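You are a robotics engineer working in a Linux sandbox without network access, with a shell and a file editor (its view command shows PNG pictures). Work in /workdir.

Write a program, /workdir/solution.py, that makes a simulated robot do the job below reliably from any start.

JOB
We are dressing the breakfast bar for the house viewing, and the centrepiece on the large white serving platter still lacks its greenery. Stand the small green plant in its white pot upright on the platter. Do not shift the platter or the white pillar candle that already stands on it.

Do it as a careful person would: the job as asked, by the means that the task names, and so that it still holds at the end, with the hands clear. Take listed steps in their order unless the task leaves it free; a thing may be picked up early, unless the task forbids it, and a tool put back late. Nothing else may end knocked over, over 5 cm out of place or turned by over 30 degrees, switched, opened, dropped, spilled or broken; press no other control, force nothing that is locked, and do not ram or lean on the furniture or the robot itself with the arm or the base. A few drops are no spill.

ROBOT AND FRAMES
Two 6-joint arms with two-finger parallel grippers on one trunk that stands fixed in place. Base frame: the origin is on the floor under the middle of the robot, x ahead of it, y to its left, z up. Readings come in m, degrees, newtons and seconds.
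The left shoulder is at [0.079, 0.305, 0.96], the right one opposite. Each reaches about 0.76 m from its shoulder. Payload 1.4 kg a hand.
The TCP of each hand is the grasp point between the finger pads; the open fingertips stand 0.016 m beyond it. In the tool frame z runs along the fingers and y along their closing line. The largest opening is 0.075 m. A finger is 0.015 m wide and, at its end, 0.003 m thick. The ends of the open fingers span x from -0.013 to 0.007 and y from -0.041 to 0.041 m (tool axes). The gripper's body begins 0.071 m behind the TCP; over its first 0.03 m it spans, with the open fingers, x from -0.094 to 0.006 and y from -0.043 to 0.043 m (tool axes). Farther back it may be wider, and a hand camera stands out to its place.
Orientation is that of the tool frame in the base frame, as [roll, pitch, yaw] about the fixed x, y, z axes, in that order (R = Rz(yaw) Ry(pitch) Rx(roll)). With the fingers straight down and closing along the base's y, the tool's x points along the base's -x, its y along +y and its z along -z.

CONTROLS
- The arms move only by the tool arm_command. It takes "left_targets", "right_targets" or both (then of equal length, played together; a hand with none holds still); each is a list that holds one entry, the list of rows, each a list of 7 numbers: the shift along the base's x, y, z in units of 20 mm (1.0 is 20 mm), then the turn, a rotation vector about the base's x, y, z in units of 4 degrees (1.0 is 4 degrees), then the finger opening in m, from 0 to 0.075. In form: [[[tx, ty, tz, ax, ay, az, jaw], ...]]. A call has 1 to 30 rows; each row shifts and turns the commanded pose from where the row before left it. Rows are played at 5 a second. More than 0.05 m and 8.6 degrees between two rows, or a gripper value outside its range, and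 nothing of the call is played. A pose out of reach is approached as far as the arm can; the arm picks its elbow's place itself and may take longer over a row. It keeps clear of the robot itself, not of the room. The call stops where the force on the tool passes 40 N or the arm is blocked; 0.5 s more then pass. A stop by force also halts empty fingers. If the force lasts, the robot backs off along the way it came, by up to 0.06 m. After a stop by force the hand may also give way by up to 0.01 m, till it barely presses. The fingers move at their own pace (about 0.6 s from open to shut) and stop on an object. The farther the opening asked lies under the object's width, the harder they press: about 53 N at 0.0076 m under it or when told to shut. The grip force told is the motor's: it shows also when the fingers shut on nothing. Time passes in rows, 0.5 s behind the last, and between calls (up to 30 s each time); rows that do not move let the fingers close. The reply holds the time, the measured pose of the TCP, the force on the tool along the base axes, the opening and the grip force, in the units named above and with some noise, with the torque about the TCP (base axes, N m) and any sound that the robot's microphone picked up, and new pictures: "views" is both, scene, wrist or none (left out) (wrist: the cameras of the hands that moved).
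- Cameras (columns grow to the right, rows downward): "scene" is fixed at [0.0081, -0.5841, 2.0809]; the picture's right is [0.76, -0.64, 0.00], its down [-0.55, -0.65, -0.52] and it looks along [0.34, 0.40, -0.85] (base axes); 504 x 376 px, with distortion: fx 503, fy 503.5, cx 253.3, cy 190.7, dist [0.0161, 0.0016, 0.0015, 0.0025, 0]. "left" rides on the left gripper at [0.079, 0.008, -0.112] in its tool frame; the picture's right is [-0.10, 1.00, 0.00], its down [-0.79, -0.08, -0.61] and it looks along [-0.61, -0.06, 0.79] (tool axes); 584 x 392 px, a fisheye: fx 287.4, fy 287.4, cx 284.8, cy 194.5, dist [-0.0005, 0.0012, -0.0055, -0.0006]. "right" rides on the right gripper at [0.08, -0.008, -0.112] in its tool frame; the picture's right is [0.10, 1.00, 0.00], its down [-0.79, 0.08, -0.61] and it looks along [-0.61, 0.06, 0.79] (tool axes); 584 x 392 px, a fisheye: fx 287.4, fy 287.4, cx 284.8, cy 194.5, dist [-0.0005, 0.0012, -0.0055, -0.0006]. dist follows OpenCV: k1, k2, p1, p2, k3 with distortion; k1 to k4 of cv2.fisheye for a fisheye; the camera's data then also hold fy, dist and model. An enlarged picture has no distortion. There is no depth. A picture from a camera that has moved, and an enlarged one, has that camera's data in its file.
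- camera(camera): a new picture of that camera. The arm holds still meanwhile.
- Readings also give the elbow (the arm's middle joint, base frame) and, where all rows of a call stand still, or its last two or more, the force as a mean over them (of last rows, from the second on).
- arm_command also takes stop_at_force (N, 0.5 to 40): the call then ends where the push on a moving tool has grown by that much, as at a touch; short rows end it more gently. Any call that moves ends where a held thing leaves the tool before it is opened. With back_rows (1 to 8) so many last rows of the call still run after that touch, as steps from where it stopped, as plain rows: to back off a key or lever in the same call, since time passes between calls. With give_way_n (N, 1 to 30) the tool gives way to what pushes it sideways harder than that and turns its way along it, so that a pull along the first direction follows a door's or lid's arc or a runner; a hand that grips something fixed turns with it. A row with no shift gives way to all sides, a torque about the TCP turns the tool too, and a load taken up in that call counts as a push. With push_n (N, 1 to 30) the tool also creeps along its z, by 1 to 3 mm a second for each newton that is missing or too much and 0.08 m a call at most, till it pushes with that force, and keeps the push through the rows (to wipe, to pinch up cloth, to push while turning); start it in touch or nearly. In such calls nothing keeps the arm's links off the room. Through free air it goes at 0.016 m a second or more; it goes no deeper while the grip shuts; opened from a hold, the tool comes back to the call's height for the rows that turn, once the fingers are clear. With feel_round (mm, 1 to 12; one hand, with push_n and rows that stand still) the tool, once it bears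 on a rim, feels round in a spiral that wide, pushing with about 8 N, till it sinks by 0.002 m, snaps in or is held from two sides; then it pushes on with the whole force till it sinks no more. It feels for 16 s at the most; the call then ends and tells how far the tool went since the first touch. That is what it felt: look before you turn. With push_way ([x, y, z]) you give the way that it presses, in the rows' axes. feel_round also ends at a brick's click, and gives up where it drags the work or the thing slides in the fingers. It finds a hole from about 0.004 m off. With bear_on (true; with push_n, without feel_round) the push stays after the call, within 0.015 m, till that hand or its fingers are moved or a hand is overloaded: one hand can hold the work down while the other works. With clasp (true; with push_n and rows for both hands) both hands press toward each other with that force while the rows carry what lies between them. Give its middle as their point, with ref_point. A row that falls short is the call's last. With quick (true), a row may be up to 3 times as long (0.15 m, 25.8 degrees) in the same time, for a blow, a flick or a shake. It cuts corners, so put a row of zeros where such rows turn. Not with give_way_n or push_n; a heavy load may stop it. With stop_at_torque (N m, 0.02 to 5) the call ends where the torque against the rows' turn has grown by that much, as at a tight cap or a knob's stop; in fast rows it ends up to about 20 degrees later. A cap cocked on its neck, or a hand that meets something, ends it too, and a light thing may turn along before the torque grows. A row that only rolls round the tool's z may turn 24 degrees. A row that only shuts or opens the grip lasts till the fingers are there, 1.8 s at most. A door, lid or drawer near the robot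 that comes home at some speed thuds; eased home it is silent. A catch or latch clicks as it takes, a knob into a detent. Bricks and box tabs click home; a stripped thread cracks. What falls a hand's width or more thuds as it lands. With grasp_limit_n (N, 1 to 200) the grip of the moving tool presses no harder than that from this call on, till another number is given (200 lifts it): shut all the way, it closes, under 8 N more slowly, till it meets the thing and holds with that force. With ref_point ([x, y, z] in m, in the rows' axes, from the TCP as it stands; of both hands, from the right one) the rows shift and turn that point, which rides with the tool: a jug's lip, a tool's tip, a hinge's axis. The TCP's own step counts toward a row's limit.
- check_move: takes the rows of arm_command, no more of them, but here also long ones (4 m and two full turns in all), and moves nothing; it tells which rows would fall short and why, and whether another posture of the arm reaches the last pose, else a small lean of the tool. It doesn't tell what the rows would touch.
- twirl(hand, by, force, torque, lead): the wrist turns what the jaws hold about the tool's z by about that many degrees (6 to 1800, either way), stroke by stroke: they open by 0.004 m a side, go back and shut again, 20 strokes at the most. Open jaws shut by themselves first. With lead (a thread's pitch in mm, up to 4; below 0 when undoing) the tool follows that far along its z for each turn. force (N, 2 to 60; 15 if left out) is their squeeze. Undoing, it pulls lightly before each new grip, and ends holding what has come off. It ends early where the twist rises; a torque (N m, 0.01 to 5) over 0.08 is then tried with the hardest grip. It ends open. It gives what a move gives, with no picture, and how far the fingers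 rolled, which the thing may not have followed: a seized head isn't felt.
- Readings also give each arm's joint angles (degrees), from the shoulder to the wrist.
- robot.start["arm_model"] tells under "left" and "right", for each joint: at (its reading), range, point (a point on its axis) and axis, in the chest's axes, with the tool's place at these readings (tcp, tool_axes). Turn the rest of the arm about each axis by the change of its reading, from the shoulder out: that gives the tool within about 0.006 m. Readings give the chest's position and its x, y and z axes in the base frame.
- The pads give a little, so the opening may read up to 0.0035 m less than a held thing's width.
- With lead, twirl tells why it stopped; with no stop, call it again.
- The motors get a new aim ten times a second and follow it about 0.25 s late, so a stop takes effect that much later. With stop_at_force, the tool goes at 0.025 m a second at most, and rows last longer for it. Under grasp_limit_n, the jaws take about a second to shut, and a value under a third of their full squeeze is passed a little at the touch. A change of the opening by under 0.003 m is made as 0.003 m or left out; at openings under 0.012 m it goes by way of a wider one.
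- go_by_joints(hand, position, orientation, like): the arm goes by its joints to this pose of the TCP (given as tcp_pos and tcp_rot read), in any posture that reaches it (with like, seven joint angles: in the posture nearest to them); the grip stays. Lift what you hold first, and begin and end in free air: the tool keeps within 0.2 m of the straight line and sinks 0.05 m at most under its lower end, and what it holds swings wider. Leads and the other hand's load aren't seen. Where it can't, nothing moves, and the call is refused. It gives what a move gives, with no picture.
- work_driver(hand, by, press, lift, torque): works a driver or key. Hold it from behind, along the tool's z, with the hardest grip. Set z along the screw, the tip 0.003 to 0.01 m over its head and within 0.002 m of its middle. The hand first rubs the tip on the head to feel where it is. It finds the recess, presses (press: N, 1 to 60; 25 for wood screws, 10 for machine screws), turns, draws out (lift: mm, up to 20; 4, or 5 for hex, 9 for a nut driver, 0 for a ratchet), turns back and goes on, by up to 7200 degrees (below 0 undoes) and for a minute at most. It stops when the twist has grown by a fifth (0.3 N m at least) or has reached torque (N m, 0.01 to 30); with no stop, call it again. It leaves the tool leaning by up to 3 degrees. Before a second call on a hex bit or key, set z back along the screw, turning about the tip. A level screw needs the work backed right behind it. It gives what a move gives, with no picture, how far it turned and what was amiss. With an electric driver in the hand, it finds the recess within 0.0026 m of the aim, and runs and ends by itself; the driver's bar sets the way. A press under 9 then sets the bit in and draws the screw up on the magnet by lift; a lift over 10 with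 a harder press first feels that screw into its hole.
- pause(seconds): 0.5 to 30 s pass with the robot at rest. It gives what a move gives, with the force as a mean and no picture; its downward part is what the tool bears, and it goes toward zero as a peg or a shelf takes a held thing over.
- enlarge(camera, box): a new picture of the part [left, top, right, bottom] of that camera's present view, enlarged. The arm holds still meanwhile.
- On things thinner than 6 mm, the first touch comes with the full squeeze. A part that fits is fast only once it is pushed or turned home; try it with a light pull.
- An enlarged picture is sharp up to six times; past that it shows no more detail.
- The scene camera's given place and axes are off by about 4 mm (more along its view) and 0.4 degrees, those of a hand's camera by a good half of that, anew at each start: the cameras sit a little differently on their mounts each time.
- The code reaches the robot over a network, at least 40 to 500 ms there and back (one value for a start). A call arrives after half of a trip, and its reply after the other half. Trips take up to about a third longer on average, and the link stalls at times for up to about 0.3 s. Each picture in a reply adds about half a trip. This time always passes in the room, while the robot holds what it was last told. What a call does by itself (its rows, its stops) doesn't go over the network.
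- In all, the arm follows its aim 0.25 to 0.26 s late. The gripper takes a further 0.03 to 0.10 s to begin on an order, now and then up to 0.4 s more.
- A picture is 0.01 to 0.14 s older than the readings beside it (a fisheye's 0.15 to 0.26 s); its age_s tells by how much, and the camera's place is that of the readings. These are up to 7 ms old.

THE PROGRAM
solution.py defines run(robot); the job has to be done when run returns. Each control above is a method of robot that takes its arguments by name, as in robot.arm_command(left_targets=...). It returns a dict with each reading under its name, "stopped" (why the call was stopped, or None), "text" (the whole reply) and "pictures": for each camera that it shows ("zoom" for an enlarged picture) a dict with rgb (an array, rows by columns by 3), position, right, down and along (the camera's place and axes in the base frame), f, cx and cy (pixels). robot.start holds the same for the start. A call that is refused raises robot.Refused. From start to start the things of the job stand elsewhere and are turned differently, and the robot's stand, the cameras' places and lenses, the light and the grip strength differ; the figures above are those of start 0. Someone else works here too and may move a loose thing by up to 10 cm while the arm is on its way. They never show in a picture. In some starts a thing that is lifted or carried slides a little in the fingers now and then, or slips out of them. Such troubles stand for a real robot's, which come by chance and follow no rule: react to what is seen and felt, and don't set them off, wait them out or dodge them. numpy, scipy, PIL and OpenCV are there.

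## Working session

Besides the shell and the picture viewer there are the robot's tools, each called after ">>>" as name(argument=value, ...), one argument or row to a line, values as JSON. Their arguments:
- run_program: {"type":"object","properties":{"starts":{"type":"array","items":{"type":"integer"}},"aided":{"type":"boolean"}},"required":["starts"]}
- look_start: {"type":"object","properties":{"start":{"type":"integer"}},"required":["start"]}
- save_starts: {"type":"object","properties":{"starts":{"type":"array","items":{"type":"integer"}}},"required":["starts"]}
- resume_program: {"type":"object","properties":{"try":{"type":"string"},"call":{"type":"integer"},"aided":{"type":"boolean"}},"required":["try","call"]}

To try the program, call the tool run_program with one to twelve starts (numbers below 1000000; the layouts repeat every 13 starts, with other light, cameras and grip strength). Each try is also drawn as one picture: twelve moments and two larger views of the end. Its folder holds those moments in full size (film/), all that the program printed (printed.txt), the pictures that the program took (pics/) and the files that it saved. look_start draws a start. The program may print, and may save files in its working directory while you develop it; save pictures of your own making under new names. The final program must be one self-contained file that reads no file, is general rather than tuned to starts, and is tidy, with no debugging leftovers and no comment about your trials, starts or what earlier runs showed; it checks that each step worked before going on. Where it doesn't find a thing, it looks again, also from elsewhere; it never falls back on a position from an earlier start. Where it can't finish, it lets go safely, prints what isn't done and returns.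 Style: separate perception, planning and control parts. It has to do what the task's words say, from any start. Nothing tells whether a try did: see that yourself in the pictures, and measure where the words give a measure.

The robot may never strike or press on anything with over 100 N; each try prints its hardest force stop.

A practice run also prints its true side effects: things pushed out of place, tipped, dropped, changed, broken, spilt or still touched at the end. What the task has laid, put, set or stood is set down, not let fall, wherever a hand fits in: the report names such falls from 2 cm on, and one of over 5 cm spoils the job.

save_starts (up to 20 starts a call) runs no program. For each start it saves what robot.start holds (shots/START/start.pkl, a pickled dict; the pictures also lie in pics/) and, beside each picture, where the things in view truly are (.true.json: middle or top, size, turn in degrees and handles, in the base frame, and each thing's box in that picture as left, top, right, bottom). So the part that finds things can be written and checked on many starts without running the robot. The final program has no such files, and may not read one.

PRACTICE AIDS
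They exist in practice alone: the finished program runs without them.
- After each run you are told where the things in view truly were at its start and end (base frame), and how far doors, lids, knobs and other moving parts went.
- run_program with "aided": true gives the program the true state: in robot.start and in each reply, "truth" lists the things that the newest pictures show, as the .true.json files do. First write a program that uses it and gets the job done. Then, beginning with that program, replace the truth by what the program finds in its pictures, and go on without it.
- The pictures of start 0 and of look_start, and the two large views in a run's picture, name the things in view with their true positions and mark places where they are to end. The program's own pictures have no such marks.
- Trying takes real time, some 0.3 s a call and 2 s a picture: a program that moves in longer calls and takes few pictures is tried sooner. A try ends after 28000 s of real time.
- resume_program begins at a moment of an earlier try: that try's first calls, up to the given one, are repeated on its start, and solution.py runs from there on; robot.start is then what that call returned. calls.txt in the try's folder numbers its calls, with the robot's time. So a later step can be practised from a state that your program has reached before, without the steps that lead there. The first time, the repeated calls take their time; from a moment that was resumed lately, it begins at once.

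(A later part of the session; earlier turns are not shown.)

View /workdir/dev/t.png

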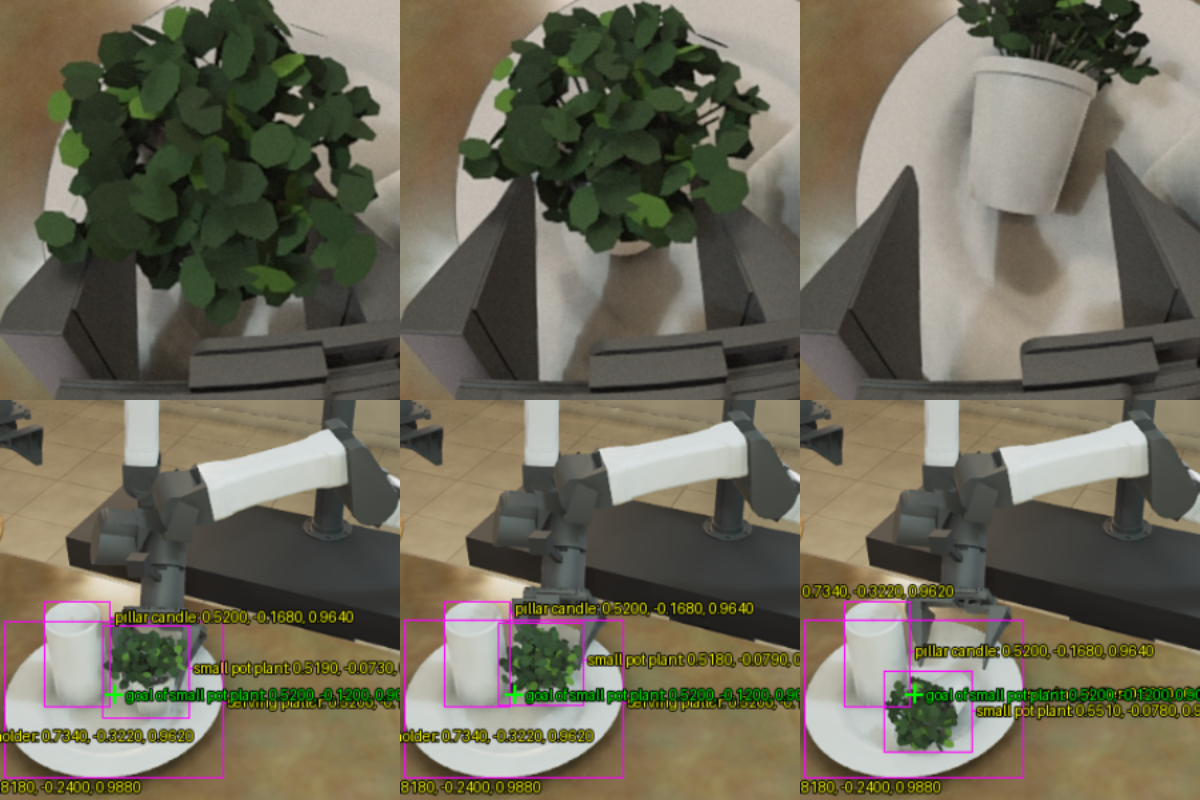

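```bash
cd /workdir; ls; wc -l src/*.py; cat mk.sh; cp -r src bak/src_ctx8; cat src/a_head.py src/e_job.py
```

```text
__pycache__
bak
dev
mk.sh
pics
runs
shots
solution.py
src
start0
  180 src/a_head.py
  374 src/b_perc.py
  158 src/b_perc2.py
  442 src/c_plan.py
  203 src/d_ctrl.py
  283 src/e_job.py
 1640 total
#!/bin/bash
cd /workdir; if [ -n "$1" ]; then cat src/*.py $(for n in "$@"; do echo dev/$n.py; done) > solution.py; else cat src/*.py > solution.py; fi; python3 -m py_compile solution.py
"""Stand the small pot plant upright on the serving platter, beside the candle.

The leaves are wider than the jaws open, so the pot is pinched from the side,
under the leaves, with the fingers' straight edges up.  A plant that is out of
the placing arm's reach is handed on by way of the counter, and one that has
fallen over is stood up again.

Parts: geometry, perception, planning, control, and the job itself.
Lengths are in metres and angles in degrees unless a name says otherwise.
"""
from contextlib import suppress
from dataclasses import dataclass
from itertools import product

import cv2
import numpy as np
from scipy.optimize import least_squares
from scipy.spatial.transform import Rotation

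HANDS = ("left", "right")
UP = np.array([0.0, 0.0, 1.0])
COUNTER_Z = 0.9
JAW_OPEN = 0.075

# The pot is a tapered cup with a rounded foot and a lip; heights count from its foot.
FOOT_RADIUS, FOOT_ROUNDING = 0.01784, 0.0028
WALL_RADIUS, WALL_TOP = 0.02665, 0.0563
LIP_RADIUS, LIP_TOP = 0.0286, 0.0627
TAPER = (WALL_RADIUS - FOOT_RADIUS - FOOT_ROUNDING) / (WALL_TOP - FOOT_ROUNDING)
CROWN_HEIGHT, CROWN_RADIUS = 0.089, 0.048
CROWN_PROFILE = ((0.063, 0.072, 0.078, 0.084, 0.096, 0.102, 0.11),      # heights, and the radius at each
                 (0.025, 0.038, 0.047, 0.049, 0.043, 0.034, 0.012))
PLANT_MIDDLE, PLANT_HEIGHT = 0.05, 0.11

PLATTER_RADIUS, WELL_RADIUS = 0.135, 0.079
RIM_Z, WELL_Z = COUNTER_Z + 0.024, COUNTER_Z + 0.005
CANDLE_RADIUS, CANDLE_TOP = 0.034, COUNTER_Z + 0.124
TRINKET_RADIUS, TRINKET_TOP = 0.019, COUNTER_Z + 0.017

NEAR_LOOK, FAR_LOOK = 0.105, 0.135      # how far from its hold a hand stands to look at the pot
TRAVEL_Z = CANDLE_TOP + 0.025
CARRY_HEADROOM = 0.022
GRIP_FORCE = 35.0


# ================================================================= geometry

def unit(v):
    return v / np.maximum(np.linalg.norm(v, axis=-1, keepdims=True), 1e-12)


def dot(a, b):
    return (a * b).sum(-1)


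def wrap(radians):
    return (radians + np.pi) % (2 * np.pi) - np.pi


def turn(rotation_vector):
    return Rotation.from_rotvec(rotation_vector).as_matrix()


def turn_between(start, end):
    """Rotation vector that takes one orientation to another."""
    return Rotation.from_matrix(end @ start.T).as_rotvec()


def level(heading):
    """Horizontal unit vector(s) along a compass heading."""
    a = np.radians(heading)
    return np.stack([np.cos(a), np.sin(a), 0 * a], -1)


def heading_of(v):
    return np.degrees(np.arctan2(v[..., 1], v[..., 0]))


def flat_distance(a, b):
    return np.hypot(a[..., 0] - b[..., 0], a[..., 1] - b[..., 1])


def at_height(point, z):
    return np.array([point[0], point[1], z])


def grid(reach, step):
    """Square grid of 2-D offsets."""
    ticks = np.arange(-round(reach / step), round(reach / step) + 1) * step
    return np.stack(np.meshgrid(ticks, ticks), -1).reshape(-1, 2)


@dataclass
class Pose:
    """Place and axes of a tool; both may carry leading batch dimensions."""
    p: np.ndarray
    R: np.ndarray

    def __getitem__(self, index):
        return Pose(self.p[index], self.R[index])

    def __matmul__(self, other):
        return Pose(self.p + (self.R @ other.p[..., None])[..., 0], self.R @ other.R)

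    def inverse(self):
        return Pose(-self.p @ self.R, self.R.T)

    def points(self, local):
        return self.p[..., None, :] + local @ np.swapaxes(self.R, -1, -2)

    def shifted(self, shift):
        return Pose(self.p + shift, self.R)

    def turned(self, rotation_vector, pivot):
        Q = turn(rotation_vector)
        return Pose(pivot + Q @ (self.p - pivot), Q @ self.R)

    def towards(self, other, share):
        return Pose(self.p + share * (other.p - self.p),
                    turn(share * turn_between(self.R, other.R)) @ self.R)

    def gap_to(self, other):
        """Distance and angle to another pose."""
        return (np.linalg.norm(other.p - self.p),
                np.degrees(np.linalg.norm(turn_between(self.R, other.R))))


class Kinematics:
    """Forward and closed-form inverse kinematics of one arm (joints in radians)."""

    def __init__(self, start, hand):
        model, used = start["arm_model"][hand], [0, 1, 3, 4, 5, 6]
        chest = np.array(start["chest position"])
        self.rest = np.radians(model["at"])[used]
        self.limits = np.radians(model["range"])[used]
        self.pivots = np.array(model["point"])[used] + chest
        self.axes = unit(np.array(model["axis"])[used])
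        self.tool = Pose(np.array(model["tcp"]) + chest,
                         Rotation.from_matrix(np.array(model["tool_axes"]).T).as_matrix())
        pivots, axes, fingers = self.pivots, self.axes, self.tool.R[:, 2]
        self.root = pivots[0]
        meet = np.linalg.lstsq(np.stack([axes[4], -axes[5]], 1), pivots[5] - pivots[4], rcond=None)[0]
        wrist = pivots[4] + meet[0] * axes[4]
        self.wrist_to_tool = self.tool.R.T @ (self.tool.p - wrist)
        outward = np.cross(axes[1], UP)
        chain = [(P - self.root) @ outward + 1j * P[2] for P in (*pivots[1:4], wrist)]
        self.shoulder, self.links = chain[0], np.abs(np.diff(chain))
        self.signs = np.sign([axes[0][2], -1, -1, -1, axes[4] @ np.cross(fingers, axes[1]), axes[5] @ fingers])
        self.rest_angles = self._angles(self.tool)[0]

    def _angles(self, pose):
        """Geometric joint angles, and how much stretch the elbow has left."""
        wrist = self.wrist(pose)
        out = (wrist - self.root) * [1, 1, 0]
        across = np.cross(UP, unit(out))
        y, z = pose.R[..., 1], pose.R[..., 2]
        link = np.angle(dot(z, unit(out)) + 1j * z[..., 2])
        upper, fore, last = self.links
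        span = np.linalg.norm(out, axis=-1) + 1j * wrist[..., 2] - last * np.exp(1j * link) - self.shoulder
        bend = np.arccos(np.clip((np.abs(span) ** 2 - upper ** 2 - fore ** 2) / (2 * upper * fore), -1, 1))
        lift = np.angle(span) + np.arctan2(fore * np.sin(bend), upper + fore * np.cos(bend))
        y0 = unit(across - dot(across, z)[..., None] * z)
        angles = [np.arctan2(out[..., 1], out[..., 0]), lift, -bend, link - lift + bend,
                  np.arcsin(np.clip(dot(z, across), -1, 1)), np.arctan2(dot(np.cross(y0, y), z), dot(y0, y))]
        return np.stack(angles, -1), upper + fore - np.abs(span)

    def wrist(self, pose):
        return pose.p - pose.R @ self.wrist_to_tool

    def solve(self, pose):
        angles, stretch = self._angles(pose)
        q = self.rest + self.signs * wrap(angles - self.rest_angles)
        q[..., 5] = wrap(q[..., 5])
        return q, stretch

    def pose(self, q):
        R, t = np.eye(3), np.zeros(3)
        for pivot, Q in zip(self.pivots, turn(self.axes * (q - self.rest)[:, None])):
            t, R = t + R @ (pivot - Q @ pivot), R @ Q
        return Pose(R @ self.tool.p + t, R @ self.tool.R)


# ================================================================== the job

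class CannotFinish(Exception):
    """There is no way left to do the job."""


class Job:
    """Finds the things, then carries the plant, stage by stage, until it is seen standing on the platter."""

    MOST_ATTEMPTS = 36
    MOST_LEGS = 30

    def __init__(self, robot):
        self.arms = [Arm(robot, hand) for hand in HANDS]
        self.cameras = Cameras(robot, self.arms)
        self.surface = self.planner = None
        self.last_place = None      # where the plant was last known to be
        self.misreadings = []       # sightings that a closer look did not bear out
        self.failed_picks = []
        self.engaged = None         # the move of a hand that has its fingers at the plant
        self.load = None
        self.served = None          # the plant as it has just been set down on the platter

    def do(self):
        for _ in range(self.MOST_ATTEMPTS):
            try:
                plant = self.locate()
                if self.surface.is_served(plant):
                    self.confirm(plant)
                    return
                if not self.draw_nearer(plant):
                    self.take_up(plant)
                    self.put_down()
            except Setback as setback:
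                print(f"Trying again: {setback}.")
                self.withdraw()
                for arm in self.arms:
                    arm.doubt_anew()
        raise CannotFinish("the plant could not be brought there")

    def locate(self):
        """The plant, seen where it has just been stood on the platter, or else searched for."""
        served, self.served = self.served, None
        if served and (seen := self.inspect(served)):
            return seen
        plant = self.find_plant() if self.planner else self.survey()
        if self.surface.is_served(plant, most_tilt=20):
            return self.inspect(plant) or plant
        return plant

    def survey(self):
        """Clear the view, find everything on the counter and plan for it; returns the plant."""
        for arm in self.arms:
            arm.follow([arm.raised, arm.home])
        self.surface = Surface(*self.find_platter())
        plant = self.find_plant()
        self.surface.trinkets = find_trinkets(self.cameras.picture("scene"), plant)
        self.planner = Planner(self.arms, self.surface)
        return plant

    def inspect(self, plant):
        """The plant on the platter, seen from the side that shows best if it leans; None if its pot is unclear."""
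        outward = at_height(plant.foot - self.surface.platter.top, 0.0)
        arm = min(self.arms, key=lambda arm: abs(unit(plant.foot - arm.kinematics.root) @ outward))
        self.travel(arm, lookout(arm, plant.foot, standoff=0.2))
        self.cameras.recheck_platter(arm, self.surface.platter)
        if not self.cameras.shows_standing(arm.hand, plant):
            self.misreadings.append(plant)
            raise Setback("the plant is not seen standing on the platter")
        return self.cameras.recheck_plant(arm, plant, 0.008)

    def confirm(self, plant):
        """Clear the hands away, and see with the fixed camera that the plant still stands there."""
        self.park()
        if not self.cameras.shows_standing("scene", plant):
            raise Setback("the plant has not stayed where it stood")

    # ---- searching

    def viewpoints(self):
        """The cameras to search with, one after another; the arms move in between to give new views."""
        self.park()
        yield "scene"
        looks = [(arm, place) for arm in self.arms for place in patrol(arm)]
        if (hint := self.last_place) is not None:
            nearest_first = sorted(self.arms, key=lambda arm: flat_distance(arm.kinematics.root, hint))
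            looks = [(arm, hint) for arm in nearest_first] + looks
        for arm, place in looks:
            self.travel(arm, lookout(arm, place))
            if self.surface:
                self.cameras.recheck_platter(arm, self.surface.platter)
            yield arm.hand

    def find_platter(self):
        for camera in self.viewpoints():
            if found := self.cameras.search_platter(camera):
                return found
        raise CannotFinish("the platter with the candle was not found")

    def unlikeliness(self, plant):
        """What speaks against a sighting: being far from the last known place, or like an earlier misreading."""
        far = 0.0 if self.last_place is None else max(flat_distance(plant.middle, self.last_place) - 0.13, 0.0)
        alike = [flat_distance(plant.middle, wrong.middle) < 0.015 and plant.axis @ wrong.axis > 0.95
                 for wrong in self.misreadings]
        return far + 0.15 * sum(alike)

    def find_plant(self):
        best = None
        for camera in self.viewpoints():
            sighting = self.cameras.search_plant(camera, self.surface.floor, self.unlikeliness)
            if sighting and (sighting.sure or best is None or sighting.score > best.score):
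                best = sighting
                if self.last_place is None or flat_distance(best.thing.middle, self.last_place) < 0.13:
                    self.last_place = best.thing.middle
                if best.sure:
                    break
        if best is None:
            raise CannotFinish("the plant was not found")
        return best.thing

    def check_platter(self, arm):
        """Line the hand up with the platter's rim; if that is not where it was, look for the platter again."""
        if flat_distance(arm.pose.p, self.surface.platter.top) > 0.17:
            return
        if not self.cameras.recheck_platter(arm, self.surface.platter):
            found = self.cameras.search_platter("scene")
            if found and flat_distance(found[0].top, self.surface.platter.top) > 0.02:
                self.surface.platter, self.surface.candle = found
                self.planner = Planner(self.arms, self.surface)

    # ---- moving the empty hands

    def travel(self, arm, goal, opening=JAW_OPEN):
        """Take one empty hand to a pose over the counter; the other one makes room first."""
        self.park(but=arm)
        arm.jaw = opening
        arm.follow(travel_route(arm, goal))

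    def park(self, but=None):
        for arm in self.arms:
            if arm is not but and arm.is_out:
                arm.return_home()

    def withdraw(self):
        """After a setback: let go and clear the counter, as far as that can be done."""
        for step in (self.let_go, self.park):
            with suppress(Setback):
                step()

    def let_go(self):
        """Lower what is still carried, and back the fingers away from the plant.

        They open wide only when they are out from under the leaves, which they would otherwise push over.
        """
        if not self.engaged:
            return
        arm, axis, load = self.engaged.arm, self.engaged.plant.axis, self.load
        self.engaged = self.load = None
        if load:
            self.last_place = arm.pose.p
        if load and arm.holds_pot:
            axis = held_plant(arm.pose, load.grip).axis
            headroom = self.planner.headroom(arm.pose, load.grip, self.surface.things)
            if headroom > 0.004:
                with suppress(Setback):
                    arm.follow([arm.pose.shifted(-headroom * UP)], step=0.005)
            arm.set_jaw(arm.gap + 0.007)
        elif arm.jaw < JAW_OPEN:
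            arm.set_jaw(JAW_OPEN)
        way = self.planner.way_in(Move(arm, arm.pose, Plant(arm.pose.p, axis), 0.0))[::-1]
        arm.follow(way[:4], step=0.003)
        arm.set_jaw(JAW_OPEN)
        arm.follow(way[4:], step=0.01)

    # ---- taking the plant up

    def draw_nearer(self, plant):
        """Rake in a plant that offers no firm hold where it is, or that picks keep failing at; tells if it did."""
        move = self.planner.pick(plant, self.failed_picks)
        if move and move.is_firm and len(self.failed_picks) < 3:
            return False
        rake = self.planner.rake(plant)
        if rake is None:
            return False
        arm, self.failed_picks, self.misreadings = rake.arm, [], []
        self.travel(arm, arm.nearest(rake.hook.shifted(0.035 * UP)), opening=0.035)
        self.last_place = plant.middle + rake.pull
        arm.follow([rake.hook, rake.hook.shifted(rake.pull)], step=0.007)
        self.park()
        return True

    def line_up(self, plant):
        """Bring a hand before the plant, and refine the hold until it has been checked from close by."""
        move, looked, earlier_failures = None, None, list(self.failed_picks)
        for _ in range(6):
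            move = self.planner.pick(plant, earlier_failures, move)
            if move is None:
                self.misreadings.append(plant)
                raise Setback("the plant seems to be out of reach")
            self.failed_picks = [*earlier_failures, move]     # until it has succeeded
            arm = move.arm
            distance, angle = arm.pose.gap_to(move.near_look)
            if looked is arm and distance < 0.02 and angle < 12:
                return move
            if looked is arm and distance < 0.09 and angle < 25:
                arm.follow([move.near_look], step=0.015)
            else:
                self.travel(arm, move.far_look)
            if flat_distance(plant.middle, self.surface.platter.top) < PLATTER_RADIUS + 0.03:
                self.cameras.recheck_platter(arm, self.surface.platter)
            seen = self.cameras.recheck_plant(arm, plant, 0.003 if looked is arm else 0.006)
            if seen is None:
                self.misreadings += [] if looked else [plant]
                raise Setback("the plant is not where it was seen")
            plant, looked, self.last_place = seen, arm, seen.middle
        raise Setback("no steady hold was found")

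    def take_up(self, plant):
        """Reach in under the leaves and pinch the pot."""
        move = self.line_up(plant)
        arm, way = move.arm, self.planner.way_in(move)
        self.engaged = move
        arm.follow(way[:-4], step=0.012)
        view = self.cameras.picture(arm.hand)
        crown = sight_crown(view, move.plant)
        in_view = view.shows(view.pixel(move.plant.at(CROWN_HEIGHT)), margin=40)
        behind_pot = (view.eye - move.plant.foot) @ move.plant.axis < LIP_TOP
        if in_view and (crown is None or np.linalg.norm(crown.offset) > (0.045 if behind_pot else 0.025)):
            raise Setback("the plant has moved")
        arm.follow(way[-4:], step=0.007)
        arm.settle(move.hold)
        arm.set_jaw(0.0, grasp_limit_n=GRIP_FORCE)
        if not arm.holds_pot:
            raise Setback("the fingers missed the pot")
        self.load = Load(move, crown, self.cameras.picture(arm.hand))
        self.failed_picks, self.misreadings = [], []

    # ---- putting it down

    def check_load(self):
        """Make sure that the pot is still held, and see how; returns the grip."""
        arm = self.load.arm
        if not arm.holds_pot:
            raise Setback("the pot has slipped out")
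        self.load.update(self.cameras.picture(arm.hand))
        return self.load.grip

    def put_down(self):
        """Carry the plant in short legs to the best place for the way it is held, and set it down there."""
        arm, grip, move = self.load.arm, self.load.grip, None
        for _ in range(self.MOST_LEGS):
            move = self.planner.put(arm, grip, self.load.is_firm, move)
            if move is None:
                raise Setback("the plant cannot be set down as it is held")
            way = self.planner.carry_route(arm, grip, move.hold)
            arrived = flat_distance(arm.pose.p, move.hold.p) < 0.015 and arm.pose.gap_to(move.hold)[1] < 10
            if arrived:
                over = np.array([max(arm.pose.p[2] - move.hold.p[2] - 0.01, 0.008), 0.008])
                arm.follow([move.hold.shifted(height * UP) for height in over], step=0.008)
                arm.follow([move.hold.shifted(-0.004 * UP)], step=0.004)
            elif self.planner.headroom(arm.pose, grip, ()) < CARRY_HEADROOM / 2:
                arm.follow(way[:1], step=0.008)
            else:
                arm.follow(way[:min(8, len(way) - 3)] if len(way) > 6 else way, step=0.015)
                self.check_platter(arm)
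            before, grip = grip, self.check_load()
            if arrived and before.gap_to(grip)[1] < 12:
                self.let_go()
                self.served = move.plant if self.surface.is_served(move.plant) else None
                return
        raise Setback("the carry did not come to an end")


def run(robot):
    job = Job(robot)
    try:
        job.do()
        print("Done: the plant stands on the platter.")
    except (CannotFinish, Setback) as reason:
        print(f"Not done: the plant does not stand on the platter, because {reason}.")
        job.withdraw()
```

```bash
cd /workdir; cat src/c_plan.py
```

```text
# ================================================================= planning

def finger_profile():
    """A finger's outline in the tool's x and z, with its thickness, from the straight edge round to the heel."""
    corners = np.array([(0.008, -0.055, 0.020), (0.005, 0.016, 0.004), (-0.008, 0.016, 0.004), (-0.017, 0.0, 0.006),
                        (-0.034, -0.016, 0.010), (-0.054, -0.033, 0.015), (-0.074, -0.042, 0.020),
                        (-0.090, -0.046, 0.022)])
    pieces = [np.linspace(a, b, count, endpoint=False)
              for a, b, count in zip(corners, corners[1:], (9, 1, 1, 2, 4, 3, 2))]
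    return np.vstack([*pieces, corners[-1:]])


def hand_points():
    """Points on the fingers (from shut on the pot to wide open), the body, the camera and the wrist."""
    points = [(x, side * y, z) for x, z, thickness in finger_profile()[8:] for side in (-1, 1)
              for y in (WALL_RADIUS, JAW_OPEN / 2 + thickness)]
    for x, half, z in ((0.008, 0.057, -0.055), (-0.094, 0.045, -0.07), (-0.094, 0.045, -0.1), (0.1, 0.02, -0.112),
                       (0.105, 0.02, -0.135), (-0.08, 0.04, -0.2), (0.0, 0.04, -0.2)):
        points += [(x, -half, z), (x, half, z)]
    return np.array(points)


HAND_POINTS, PLANT_POINTS = hand_points(), plant_points(1.12)
HAND_CAMERA = np.array([[0.08, 0.0, -0.112]])


@dataclass
class Surface:
    """The counter with what stands on it."""
    platter: Round
    candle: Round
    trinkets: tuple = ()

    def floor(self, points, margin=0.0):
        """Height of the counter or the platter; each place counts as lying `margin` nearer to the rim."""
        out = flat_distance(points, self.platter.top)
        dish = np.interp(out + margin, (WELL_RADIUS, WELL_RADIUS + 0.014, PLATTER_RADIUS),
                         (WELL_Z, WELL_Z + 0.01, RIM_Z))
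        return np.where(out < PLATTER_RADIUS + margin, dish, COUNTER_Z)

    @property
    def things(self):
        return self.candle, *self.trinkets

    def is_served(self, plant, most_tilt=5.5):
        return plant.tilt < most_tilt and flat_distance(plant.foot, self.platter.top) < WELL_RADIUS

    def clearance(self, points, margin, things):
        """The least height of the points (last axis but one) over the floor and the given things."""
        z = self.floor(points, margin)
        for thing in things:
            under = flat_distance(points, thing.top) < thing.radius + 0.007
            z = np.where(under, np.maximum(z, thing.top[2]), z)
        return (points[..., 2] - z).min(-1)


def grip_pose(lean, height, short=0.0):
    """The tool beside an upright plant at the origin, pointing along +x and `lean` degrees down."""
    lean, height, short = np.broadcast_arrays(np.radians(lean), height, short)
    sin, cos, zero = np.sin(lean), np.cos(lean), 0 * lean
    axes = [np.stack(v, -1) for v in ((sin, zero, cos), (zero, zero - 1, zero), (cos, zero, -sin))]
    return Pose(np.stack([-short, zero, height], -1), np.stack(axes, -1))


def grip_on(plant, tool):
    """The grip that results when the jaws shut and draw the plant into their middle plane."""
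    closing = tool.R[:, 1]
    axis = unit(plant.axis - (plant.axis @ closing) * closing)
    forward = np.cross(axis, closing)
    foot = plant.at(0.035) - 0.035 * axis
    lean = np.degrees(np.arctan2(-tool.R[:, 2] @ axis, tool.R[:, 2] @ forward))
    return grip_pose(lean, (tool.p - foot) @ axis, (foot - tool.p) @ forward)


def held_plant(tool, grip):
    frame = tool @ grip.inverse()
    return Plant(frame.p, frame.R[:, 2])


def loaded_points(tool, grip):
    """Points on a hand and on the plant that it holds."""
    return tool.points(np.vstack([HAND_POINTS, grip.inverse().points(PLANT_POINTS)]))


def into_leaves(grips, half_opening):
    """How deep the fingers reach into the crown at each grip."""
    x, z, _ = finger_profile().T
    edge = np.stack([x, 0 * x, z], -1)
    edge = np.vstack([edge[:-1] + share * np.diff(edge, axis=0) for share in (0, 0.33, 0.67)])
    points = grips.points(np.vstack([edge + [0, side * half_opening, 0] for side in (-1, 1)]))
    crown = np.interp(points[..., 2], *CROWN_PROFILE, left=0, right=0)
    return np.maximum(crown - np.hypot(points[..., 0], points[..., 1]), 0).max(-1)


def usable_grips():
    """Grips on the pot that keep the fingers fairly clear of the leaves."""
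    upright = [(lean, height, 0.004) for lean in range(34, 56, 3) for height in np.arange(0.028, 0.047, 0.002)]
    others = [(lean, height, 0.0) for lean in range(-170, 40, 10) for height in (0.03, 0.04)]
    grips = grip_pose(*np.array(upright + others).T)
    return grips[into_leaves(grips, wall_radius(0.04)) < 0.012]


def are_firm(grips, plant):
    """A lying plant that is taken from its crown's side hides its pot, and its leaves are in the way."""
    return (plant.tilt < 30) | (grips.R[..., 2, 2] > -np.sin(np.radians(47)))


def grip_costs(grips, plant):
    """Fingers that press on the leaves push a standing plant along; a lying one cannot give way to them."""
    tolerated = 0.006 if plant.tilt < 30 else 0.0025
    return ((into_leaves(grips, wall_radius(0.04)) / tolerated) ** 2 + np.abs(grips.p[:, 2] - 0.04) / 0.01
            + np.where(are_firm(grips, plant), 0.0, 10.0))


def release_costs(slants, drops):
    """The cost of letting the plant go a little aslant or aloft."""
    return (slants / 5.5) ** 2 + drops / 0.004


def release_table(grips):
    """[held, posed]: the cost of letting go with the hand posed as for another grip."""
    slants = np.arccos(np.clip(grips.R[..., 2] @ grips.R[..., 2].T, -1, 1))
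    drops = grips.p[:, 2] - grips.p[:, 2, None] - FOOT_RADIUS * slants
    costs = release_costs(np.degrees(slants), np.maximum(drops, 0))
    return np.where((np.degrees(slants) < 10) & (drops > -0.0015), costs, np.inf)


def rolled_grips(grips):
    """Each grip also rolled a little and moved towards its lower finger, which adds reach; and the added costs."""
    rolls = np.array([0.0, -5, 5, -10, 10, -14, 14, -18, 18])[:, None]
    shifts = np.clip(-rolls / 10, -1, 1) * [0, 0.006, 0]
    rolled = Pose((grips.p + shifts[:, None]).reshape(-1, 3),
                  (turn(np.radians(rolls) * [1, 0, 0])[:, None] @ grips.R).reshape(-1, 3, 3))
    return rolled, np.repeat((rolls / 8) ** 2, len(grips.p)) + (into_leaves(rolled, JAW_OPEN / 2) / 0.008) ** 2


def tipped_grips(grip):
    """The grip with the plant a little aslant or aloft, as it may still be let go; and the added costs."""
    ways = np.array([(roll, pitch, drop) for roll in (0, -4, 4) for pitch in (0, -3, 3, -6, 6, -9, 9)
                     for drop in (0, 0.003, 0.006, 0.01)])
    spins, slants = np.radians(ways * [1, 1, 0]), np.hypot(ways[:, 0], ways[:, 1])
    lifts = ways[:, 2] + FOOT_RADIUS * np.radians(slants)
    return Pose(lifts[:, None] * UP, turn(spins)) @ grip, release_costs(slants, ways[:, 2])


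def way_out(hold, axis):
    """The direction in which a hand backs off a plant: along the fingers, but staying under the leaves."""
    back, forward = -hold.R[..., 2], unit(np.cross(axis, hold.R[..., 1]))
    outward, rise = dot(back, forward)[..., None], dot(back, axis)[..., None]
    return unit(outward * forward + np.minimum(rise, 0.27 * np.abs(outward)) * axis)


def holds_on(plant, grips):
    """Tool poses [grip, way] for every way round the plant."""
    spins = turn(np.radians(np.arange(0, 360, 4.0))[:, None] * UP)
    return Pose(plant.foot, plant.frame.R @ spins) @ grips[:, None]


def radial_hand(heading, pitch):
    """Orientation of a hand that points along a heading and `pitch` degrees down, straight edges underneath."""
    return turn(np.radians(heading + 180) * UP) @ grip_pose(180 - pitch, 0).R


def hook_on(plant, hand):
    """The pose, for a hand of this orientation, in which the fingers' straight edges bear on the leaves."""
    points, crown = plant_points(0.9), plant.at(CROWN_HEIGHT)
    leaves = (plant.frame.points(points[points[:, 2] > LIP_TOP]) - crown) @ hand
    touched = leaves[leaves[:, 0].argmin()]
    return Pose(crown + hand @ [touched[0] + 0.005, 0.0, touched[2]], hand)


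@dataclass
class Move:
    """One arm's hold on the plant, either to take it up or to put it down."""
    arm: object
    hold: Pose
    plant: Plant
    cost: float

    @property
    def is_firm(self):
        return are_firm(grip_on(self.plant, self.hold), self.plant)

    def backed(self, distance, rise=0.0):
        return self.hold.shifted(distance * way_out(self.hold, self.plant.axis) + rise * UP)

    @property
    def near_look(self):
        return self.arm.nearest(self.backed(NEAR_LOOK, 0.012))

    @property
    def far_look(self):
        far = self.backed(FAR_LOOK, 0.04)
        return self.arm.nearest(far) if self.arm.nearest(far).gap_to(far)[0] < 0.015 else self.near_look


@dataclass
class Rake:
    """One arm's way to draw the plant nearer: it hooks its fingers over the leaves and pulls."""
    arm: object
    hook: Pose
    pull: np.ndarray
    cost: float


class Planner:
    """Chooses holds and stopovers so that the plant ends upright on the platter in few, safe carries."""

    CARRY_COST, LYING_COST = 4.0, 15.0
    LYING_TILTS = (68, 83, 98, 113)
    RAKE_STROKE = 0.085
    SIDES = (-1, 1)     # the hand keeps rolled to one side during a carry, so that the plant never turns over

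    def __init__(self, arms, surface):
        self.arms, self.surface = arms, surface
        self.grips = usable_grips()
        goals, goal_costs = self._platter_places()
        stopovers = self._counter_places()
        self.places = goals + stopovers
        self.is_goal = np.arange(len(self.places)) < len(goals)
        holding = np.array([self._hold_table(arm) for arm in arms])     # [arm, side, place, grip]
        gripping = np.array([grip_costs(self.grips, plant) + self.LYING_COST * (plant.tilt > 30)
                             for plant in stopovers])
        releasing = release_table(self.grips)
        self.to_go = np.concatenate([goal_costs, np.full(len(stopovers), np.inf)])
        for _ in range(4):
            posed = (holding + self.to_go[:, None]).min(2)
            self.once_held = (posed[:, :, None] + releasing).min(-1) + self.CARRY_COST
            taking = holding[:, :, len(goals):] + gripping + self.once_held[:, :, None]
            self.to_go[len(goals):] = taking.min((0, 1, 3))

    def _platter_places(self):
        """Places on the platter's flat well, the cheaper the farther from the candle."""
        spots = at_height(self.surface.platter.top, WELL_Z) + (WELL_RADIUS - 0.027) * level(np.arange(0, 360, 7.5))
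        room = flat_distance(spots, self.surface.candle.top) - CANDLE_RADIUS - CROWN_RADIUS
        return [Plant(spot, UP) for spot in spots[room > 0.004]], np.maximum(0.02 - room[room > 0.004], 0) / 0.005

    def _counter_places(self):
        """Stopovers between the arms, no nearer to the counter's edge than the platter reaches."""
        platter, places = self.surface.platter, []
        side = 1 if platter.top[1] < 0.1 else -1
        cells = np.array(list(product(range(4), range(6))))
        middles = platter.top + np.column_stack([-0.135 + 0.035 * cells[:, 0], side * (0.17 + 0.04 * cells[:, 1]),
                                                 np.zeros(len(cells))])
        room = np.min([flat_distance(middles, thing.top) - thing.radius
                       for thing in (platter, *self.surface.trinkets)], 0)
        free = room >= min(0.075, np.sort(room)[-6])
        for cell, middle in zip(cells[free], middles[free]):
            places.append(Plant(at_height(middle, COUNTER_Z), UP))
            if (cell % 2).all():
                places += [Plant.resting(middle, [(self.LYING_TILTS[0], heading)], self.surface.floor)
                           for heading in range(0, 360, 30)]
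        return places

    def _ways_to_leave(self, place):
        """A place as planned and, if the plant is to lie there, also with the pot held higher; and the added costs."""
        if place.tilt < 30:
            return [(place, 0.0)]
        return [(Plant.resting(place.middle, [(tilt, heading_of(place.axis))], self.surface.floor), 3.0 * index)
                for index, tilt in enumerate(self.LYING_TILTS)]

    def _hold_table(self, arm):
        rows = []
        for plant in self.places:
            costs, joints = self._hold_costs(arm, holds_on(plant, self.grips), plant)
            rows.append([np.where(self._on_side(joints, side), costs, np.inf).min(1) for side in self.SIDES])
        return np.swapaxes(rows, 0, 1)

    @staticmethod
    def _on_side(joints, side):
        return side * joints[..., 5] > -np.radians(40)

    def _hold_costs(self, arm, holds, plant):
        """Cost of each hold, from its reach and its clearance and those of the way to it; also its joints."""
        costs, joints = np.full(holds.p.shape[:-1], np.inf), np.zeros((*holds.p.shape[:-1], 6))
        usable = holds.R[..., 2, 2] < -0.3
        joints[usable], slack = arm.reach(holds[usable])
        usable[usable], slack = slack > 1.5, slack[slack > 1.5]
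        holds = holds[usable]
        back = way_out(holds, plant.axis)
        points, clearance, candle = holds.points(HAND_POINTS), self.surface.clearance, [self.surface.candle]
        gap = clearance(points, 0.003, candle)
        cost = np.maximum(9 - slack, 0) / 4 + np.maximum(0.005 - gap, 0) / 0.002
        cost += np.where(gap < 0, np.inf, 0) + 3.0 * (clearance(points, 0.003, self.surface.trinkets) < 0)
        for distance, rise in ((0.02, 0.008), (0.05, 0.02), (NEAR_LOOK, 0.02)):
            shift = distance * back + rise * UP
            cost += np.where(clearance(points + shift[:, None], 0.003, candle) < 0.002, np.inf, 0)
        look = holds.shifted(NEAR_LOOK * back)
        cost += np.maximum(3 - arm.reach(look)[1], 0) / 2 + (holds.R[:, 2, 1] / 0.35) ** 2
        sight_line = plant.at(0.02) + np.linspace(0.3, 0.7, 5)[:, None] * (look.points(HAND_CAMERA) - plant.at(0.02))
        cost += 10.0 * (clearance(sight_line - 0.02 * UP, 0.0, candle) < -0.01)
        wrist = arm.kinematics.wrist(look)
        for other in self.arms:
            if other is not arm:
                cost += np.maximum(0.14 - flat_distance(wrist, other.kinematics.root), 0) / 0.01
                cost += np.maximum(0.19 - flat_distance(wrist, other.home.p), 0) / 0.02
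        costs[usable] = cost + np.maximum(0.13 - wrist[:, 0], 0) / 0.01
        return costs, joints

    @staticmethod
    def _change_costs(arm, joints, planned):
        """Cost of the way from where the arm is, and of departing from a move that is under way."""
        costs = 0.5 * np.linalg.norm(joints - arm.joints, axis=-1)
        if planned is None:
            return costs
        change = np.linalg.norm(joints - arm.reach(planned.hold)[0], axis=-1) if planned.arm is arm else np.inf
        return costs + np.minimum(3 * change, 3.0)

    def pick(self, plant, failed=(), planned=None):
        """The best way to take the plant up, or None; holds like those that failed are avoided."""
        grips, extra = rolled_grips(self.grips)
        base = np.arange(len(extra)) % len(self.grips.p)
        holds = holds_on(plant, grips)
        extra = (extra + grip_costs(self.grips, plant)[base])[:, None]
        for move in failed:
            if flat_distance(move.plant.foot, plant.foot) < 0.03:
                extra = extra + 2.0 * (dot(holds.R[..., 2], move.hold.R[:, 2]) > np.cos(np.radians(12)))
        moves = []
        for arm, once_held in zip(self.arms, self.once_held):
            costs, joints = self._hold_costs(arm, holds, plant)
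            costs += np.min([np.where(self._on_side(joints, side), rest[base, None], np.inf)
                             for side, rest in zip(self.SIDES, once_held)], 0)
            moves.append(best_move(arm, holds, plant, costs + extra + self._change_costs(arm, joints, planned)))
        return cheapest(moves)

    def put(self, arm, grip, firm, planned=None):
        """The best way to put down the plant that is held with this grip, or None.

        Unless the grip is firm, the counter is preferred to the platter, so that the plant is taken anew.
        """
        grips, extra = tipped_grips(grip)
        sides = [side for side in self.SIDES if self._on_side(arm.joints, side)]
        to_go = np.minimum(self.to_go, 100.0) + (0.0 if firm else self.LYING_COST) * self.is_goal
        best = None
        for index in np.argsort(to_go):
            if best and to_go[index] > best.cost:
                break
            for plant, added in self._ways_to_leave(self.places[index]):
                holds = holds_on(plant, grips)
                costs, joints = self._hold_costs(arm, holds, plant)
                costs += np.where(np.any([self._on_side(joints, side) for side in sides], 0), 0, np.inf)
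                costs += extra[:, None] + self._change_costs(arm, joints, planned) + to_go[index] + added
                best = cheapest([best, best_move(arm, holds, plant, costs)])
        return best

    def rake(self, plant):
        """The best way to draw the plant nearer, or None."""
        rakes, crown = [], plant.at(CROWN_HEIGHT)
        for arm in self.arms:
            heading = heading_of(crown - arm.kinematics.root)
            for pitch in range(10, 60, 5):
                hook = hook_on(plant, radial_hand(heading, pitch))
                for swerve in range(-45, 46, 15):
                    pull = -self.RAKE_STROKE * level(heading + swerve)
                    if arm.reach(hook)[1] > 1.5 and self._is_free_to_rake(plant, hook, pull):
                        rakes.append(Rake(arm, hook, pull, abs(swerve) - pitch))
        return cheapest(rakes)

    def _is_free_to_rake(self, plant, hook, pull):
        """Does the hand pass over everything, and the plant keep its distance from things and the counter's edge?"""
        surface, shifts = self.surface, np.linspace(0, 1, 8)[:, None, None] * pull
        candle = Round(surface.candle.top, CANDLE_RADIUS + 0.018)
        if surface.clearance(hook.points(HAND_POINTS) + shifts, 0.01, (candle, *surface.trinkets)).min() < 0.006:
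            return False
        way = np.array([plant.at(0.02), plant.at(CROWN_HEIGHT)]) + shifts * (1.8 if plant.tilt < 30 else 1.0)
        on_platter = flat_distance(way[0], surface.platter.top).min() < PLATTER_RADIUS - 0.02
        for thing in surface.things if on_platter else (surface.platter, *surface.trinkets):
            room = flat_distance(way, thing.top) - thing.radius
            if (room < np.minimum(room[0], CROWN_RADIUS + 0.005) - 0.004).any():
                return False
        return way[..., 0].min() > surface.platter.top[0] - PLATTER_RADIUS - 0.02

    def way_in(self, move):
        """Poses from the near look to the hold, raised where the hand has to pass over something."""
        poses, rise = [move.hold], 0.0
        for distance in np.linspace(0, NEAR_LOOK, 16)[1:]:
            gap = self.surface.clearance(move.backed(distance).points(HAND_POINTS), 0.006, self.surface.things)
            rise = min(max(rise, 0.006 - gap), 0.5 * distance)
            poses.append(move.backed(distance, rise))
        return poses[::-1]

    def headroom(self, pose, grip, things):
        """How far a hand and the plant in it are above what is under them."""
        return self.surface.clearance(loaded_points(pose, grip), 0.012, things)

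    def carry_route(self, arm, grip, goal):
        """Poses that take the held plant over a goal, low above the counter, so that it cannot fall far.

        It is lifted over a thing only where the way would take it nearer to that than it already is.
        """
        points, things = loaded_points(arm.pose, grip), []
        for thing in self.surface.things:
            beside = flat_distance(points[points[:, 2] < thing.top[2]], thing.top).min(initial=np.inf)
            things.append(Round(thing.top, min(thing.radius, beside - 0.012)))

        def rise_needed(pose):
            arriving = flat_distance(pose.p, goal.p) < 0.025
            return CARRY_HEADROOM - self.headroom(pose, grip, () if arriving else things)

        return route(arm, goal, rise_needed)


def travel_route(arm, goal):
    """Poses that take the empty hand to a goal, above everything on the counter."""
    return [*route(arm, goal, lambda pose: TRAVEL_Z - pose.points(HAND_POINTS)[:, 2].min()), goal]


def route(arm, goal, rise_needed):
    """The straight way by the joints, with the shoulder turned to give each pose the height that it needs."""
    start, end = arm.joints, arm.joints_near(goal)
    count = 2 + int(max(np.degrees(np.abs(end - start).max()) / 3, arm.pose.gap_to(goal)[0] / 0.012))
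    joints = np.linspace(start, end, count)
    apart = np.abs(np.subtract.outer(range(count), range(count)))
    rises = np.zeros(count)
    for _ in range(3):
        poses = [arm.pose_at(q, rise) for q, rise in zip(joints, rises)]
        rises = np.maximum((rises + [rise_needed(pose) for pose in poses] - 0.006 * apart).max(1), 0)
    return [arm.pose_at(q, rise) for q, rise in zip(joints, rises)]


def lookout(arm, place, standoff=0.05):
    """A pose from which a hand's camera looks down on a place; the larger the standoff, the more from the side."""
    root = arm.kinematics.root
    heading, distance = heading_of(place - root), np.clip(flat_distance(place, root) - standoff, 0.25, 0.46)
    return Pose(at_height(root + distance * level(heading), TRAVEL_Z + 0.025), radial_hand(heading, 80))


def patrol(arm):
    """Places on the counter that an arm looks over when there is no better hint."""
    root = arm.kinematics.root
    return [root + 0.4 * level(-np.copysign(heading, root[1])) for heading in (15, 50)]


def best_move(arm, holds, plant, costs):
    best = np.unravel_index(costs.argmin(), costs.shape)
    return Move(arm, holds[best], plant, costs[best]) if np.isfinite(costs[best]) else None


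def cheapest(moves):
    return min(filter(None, moves), key=lambda move: move.cost, default=None)
```

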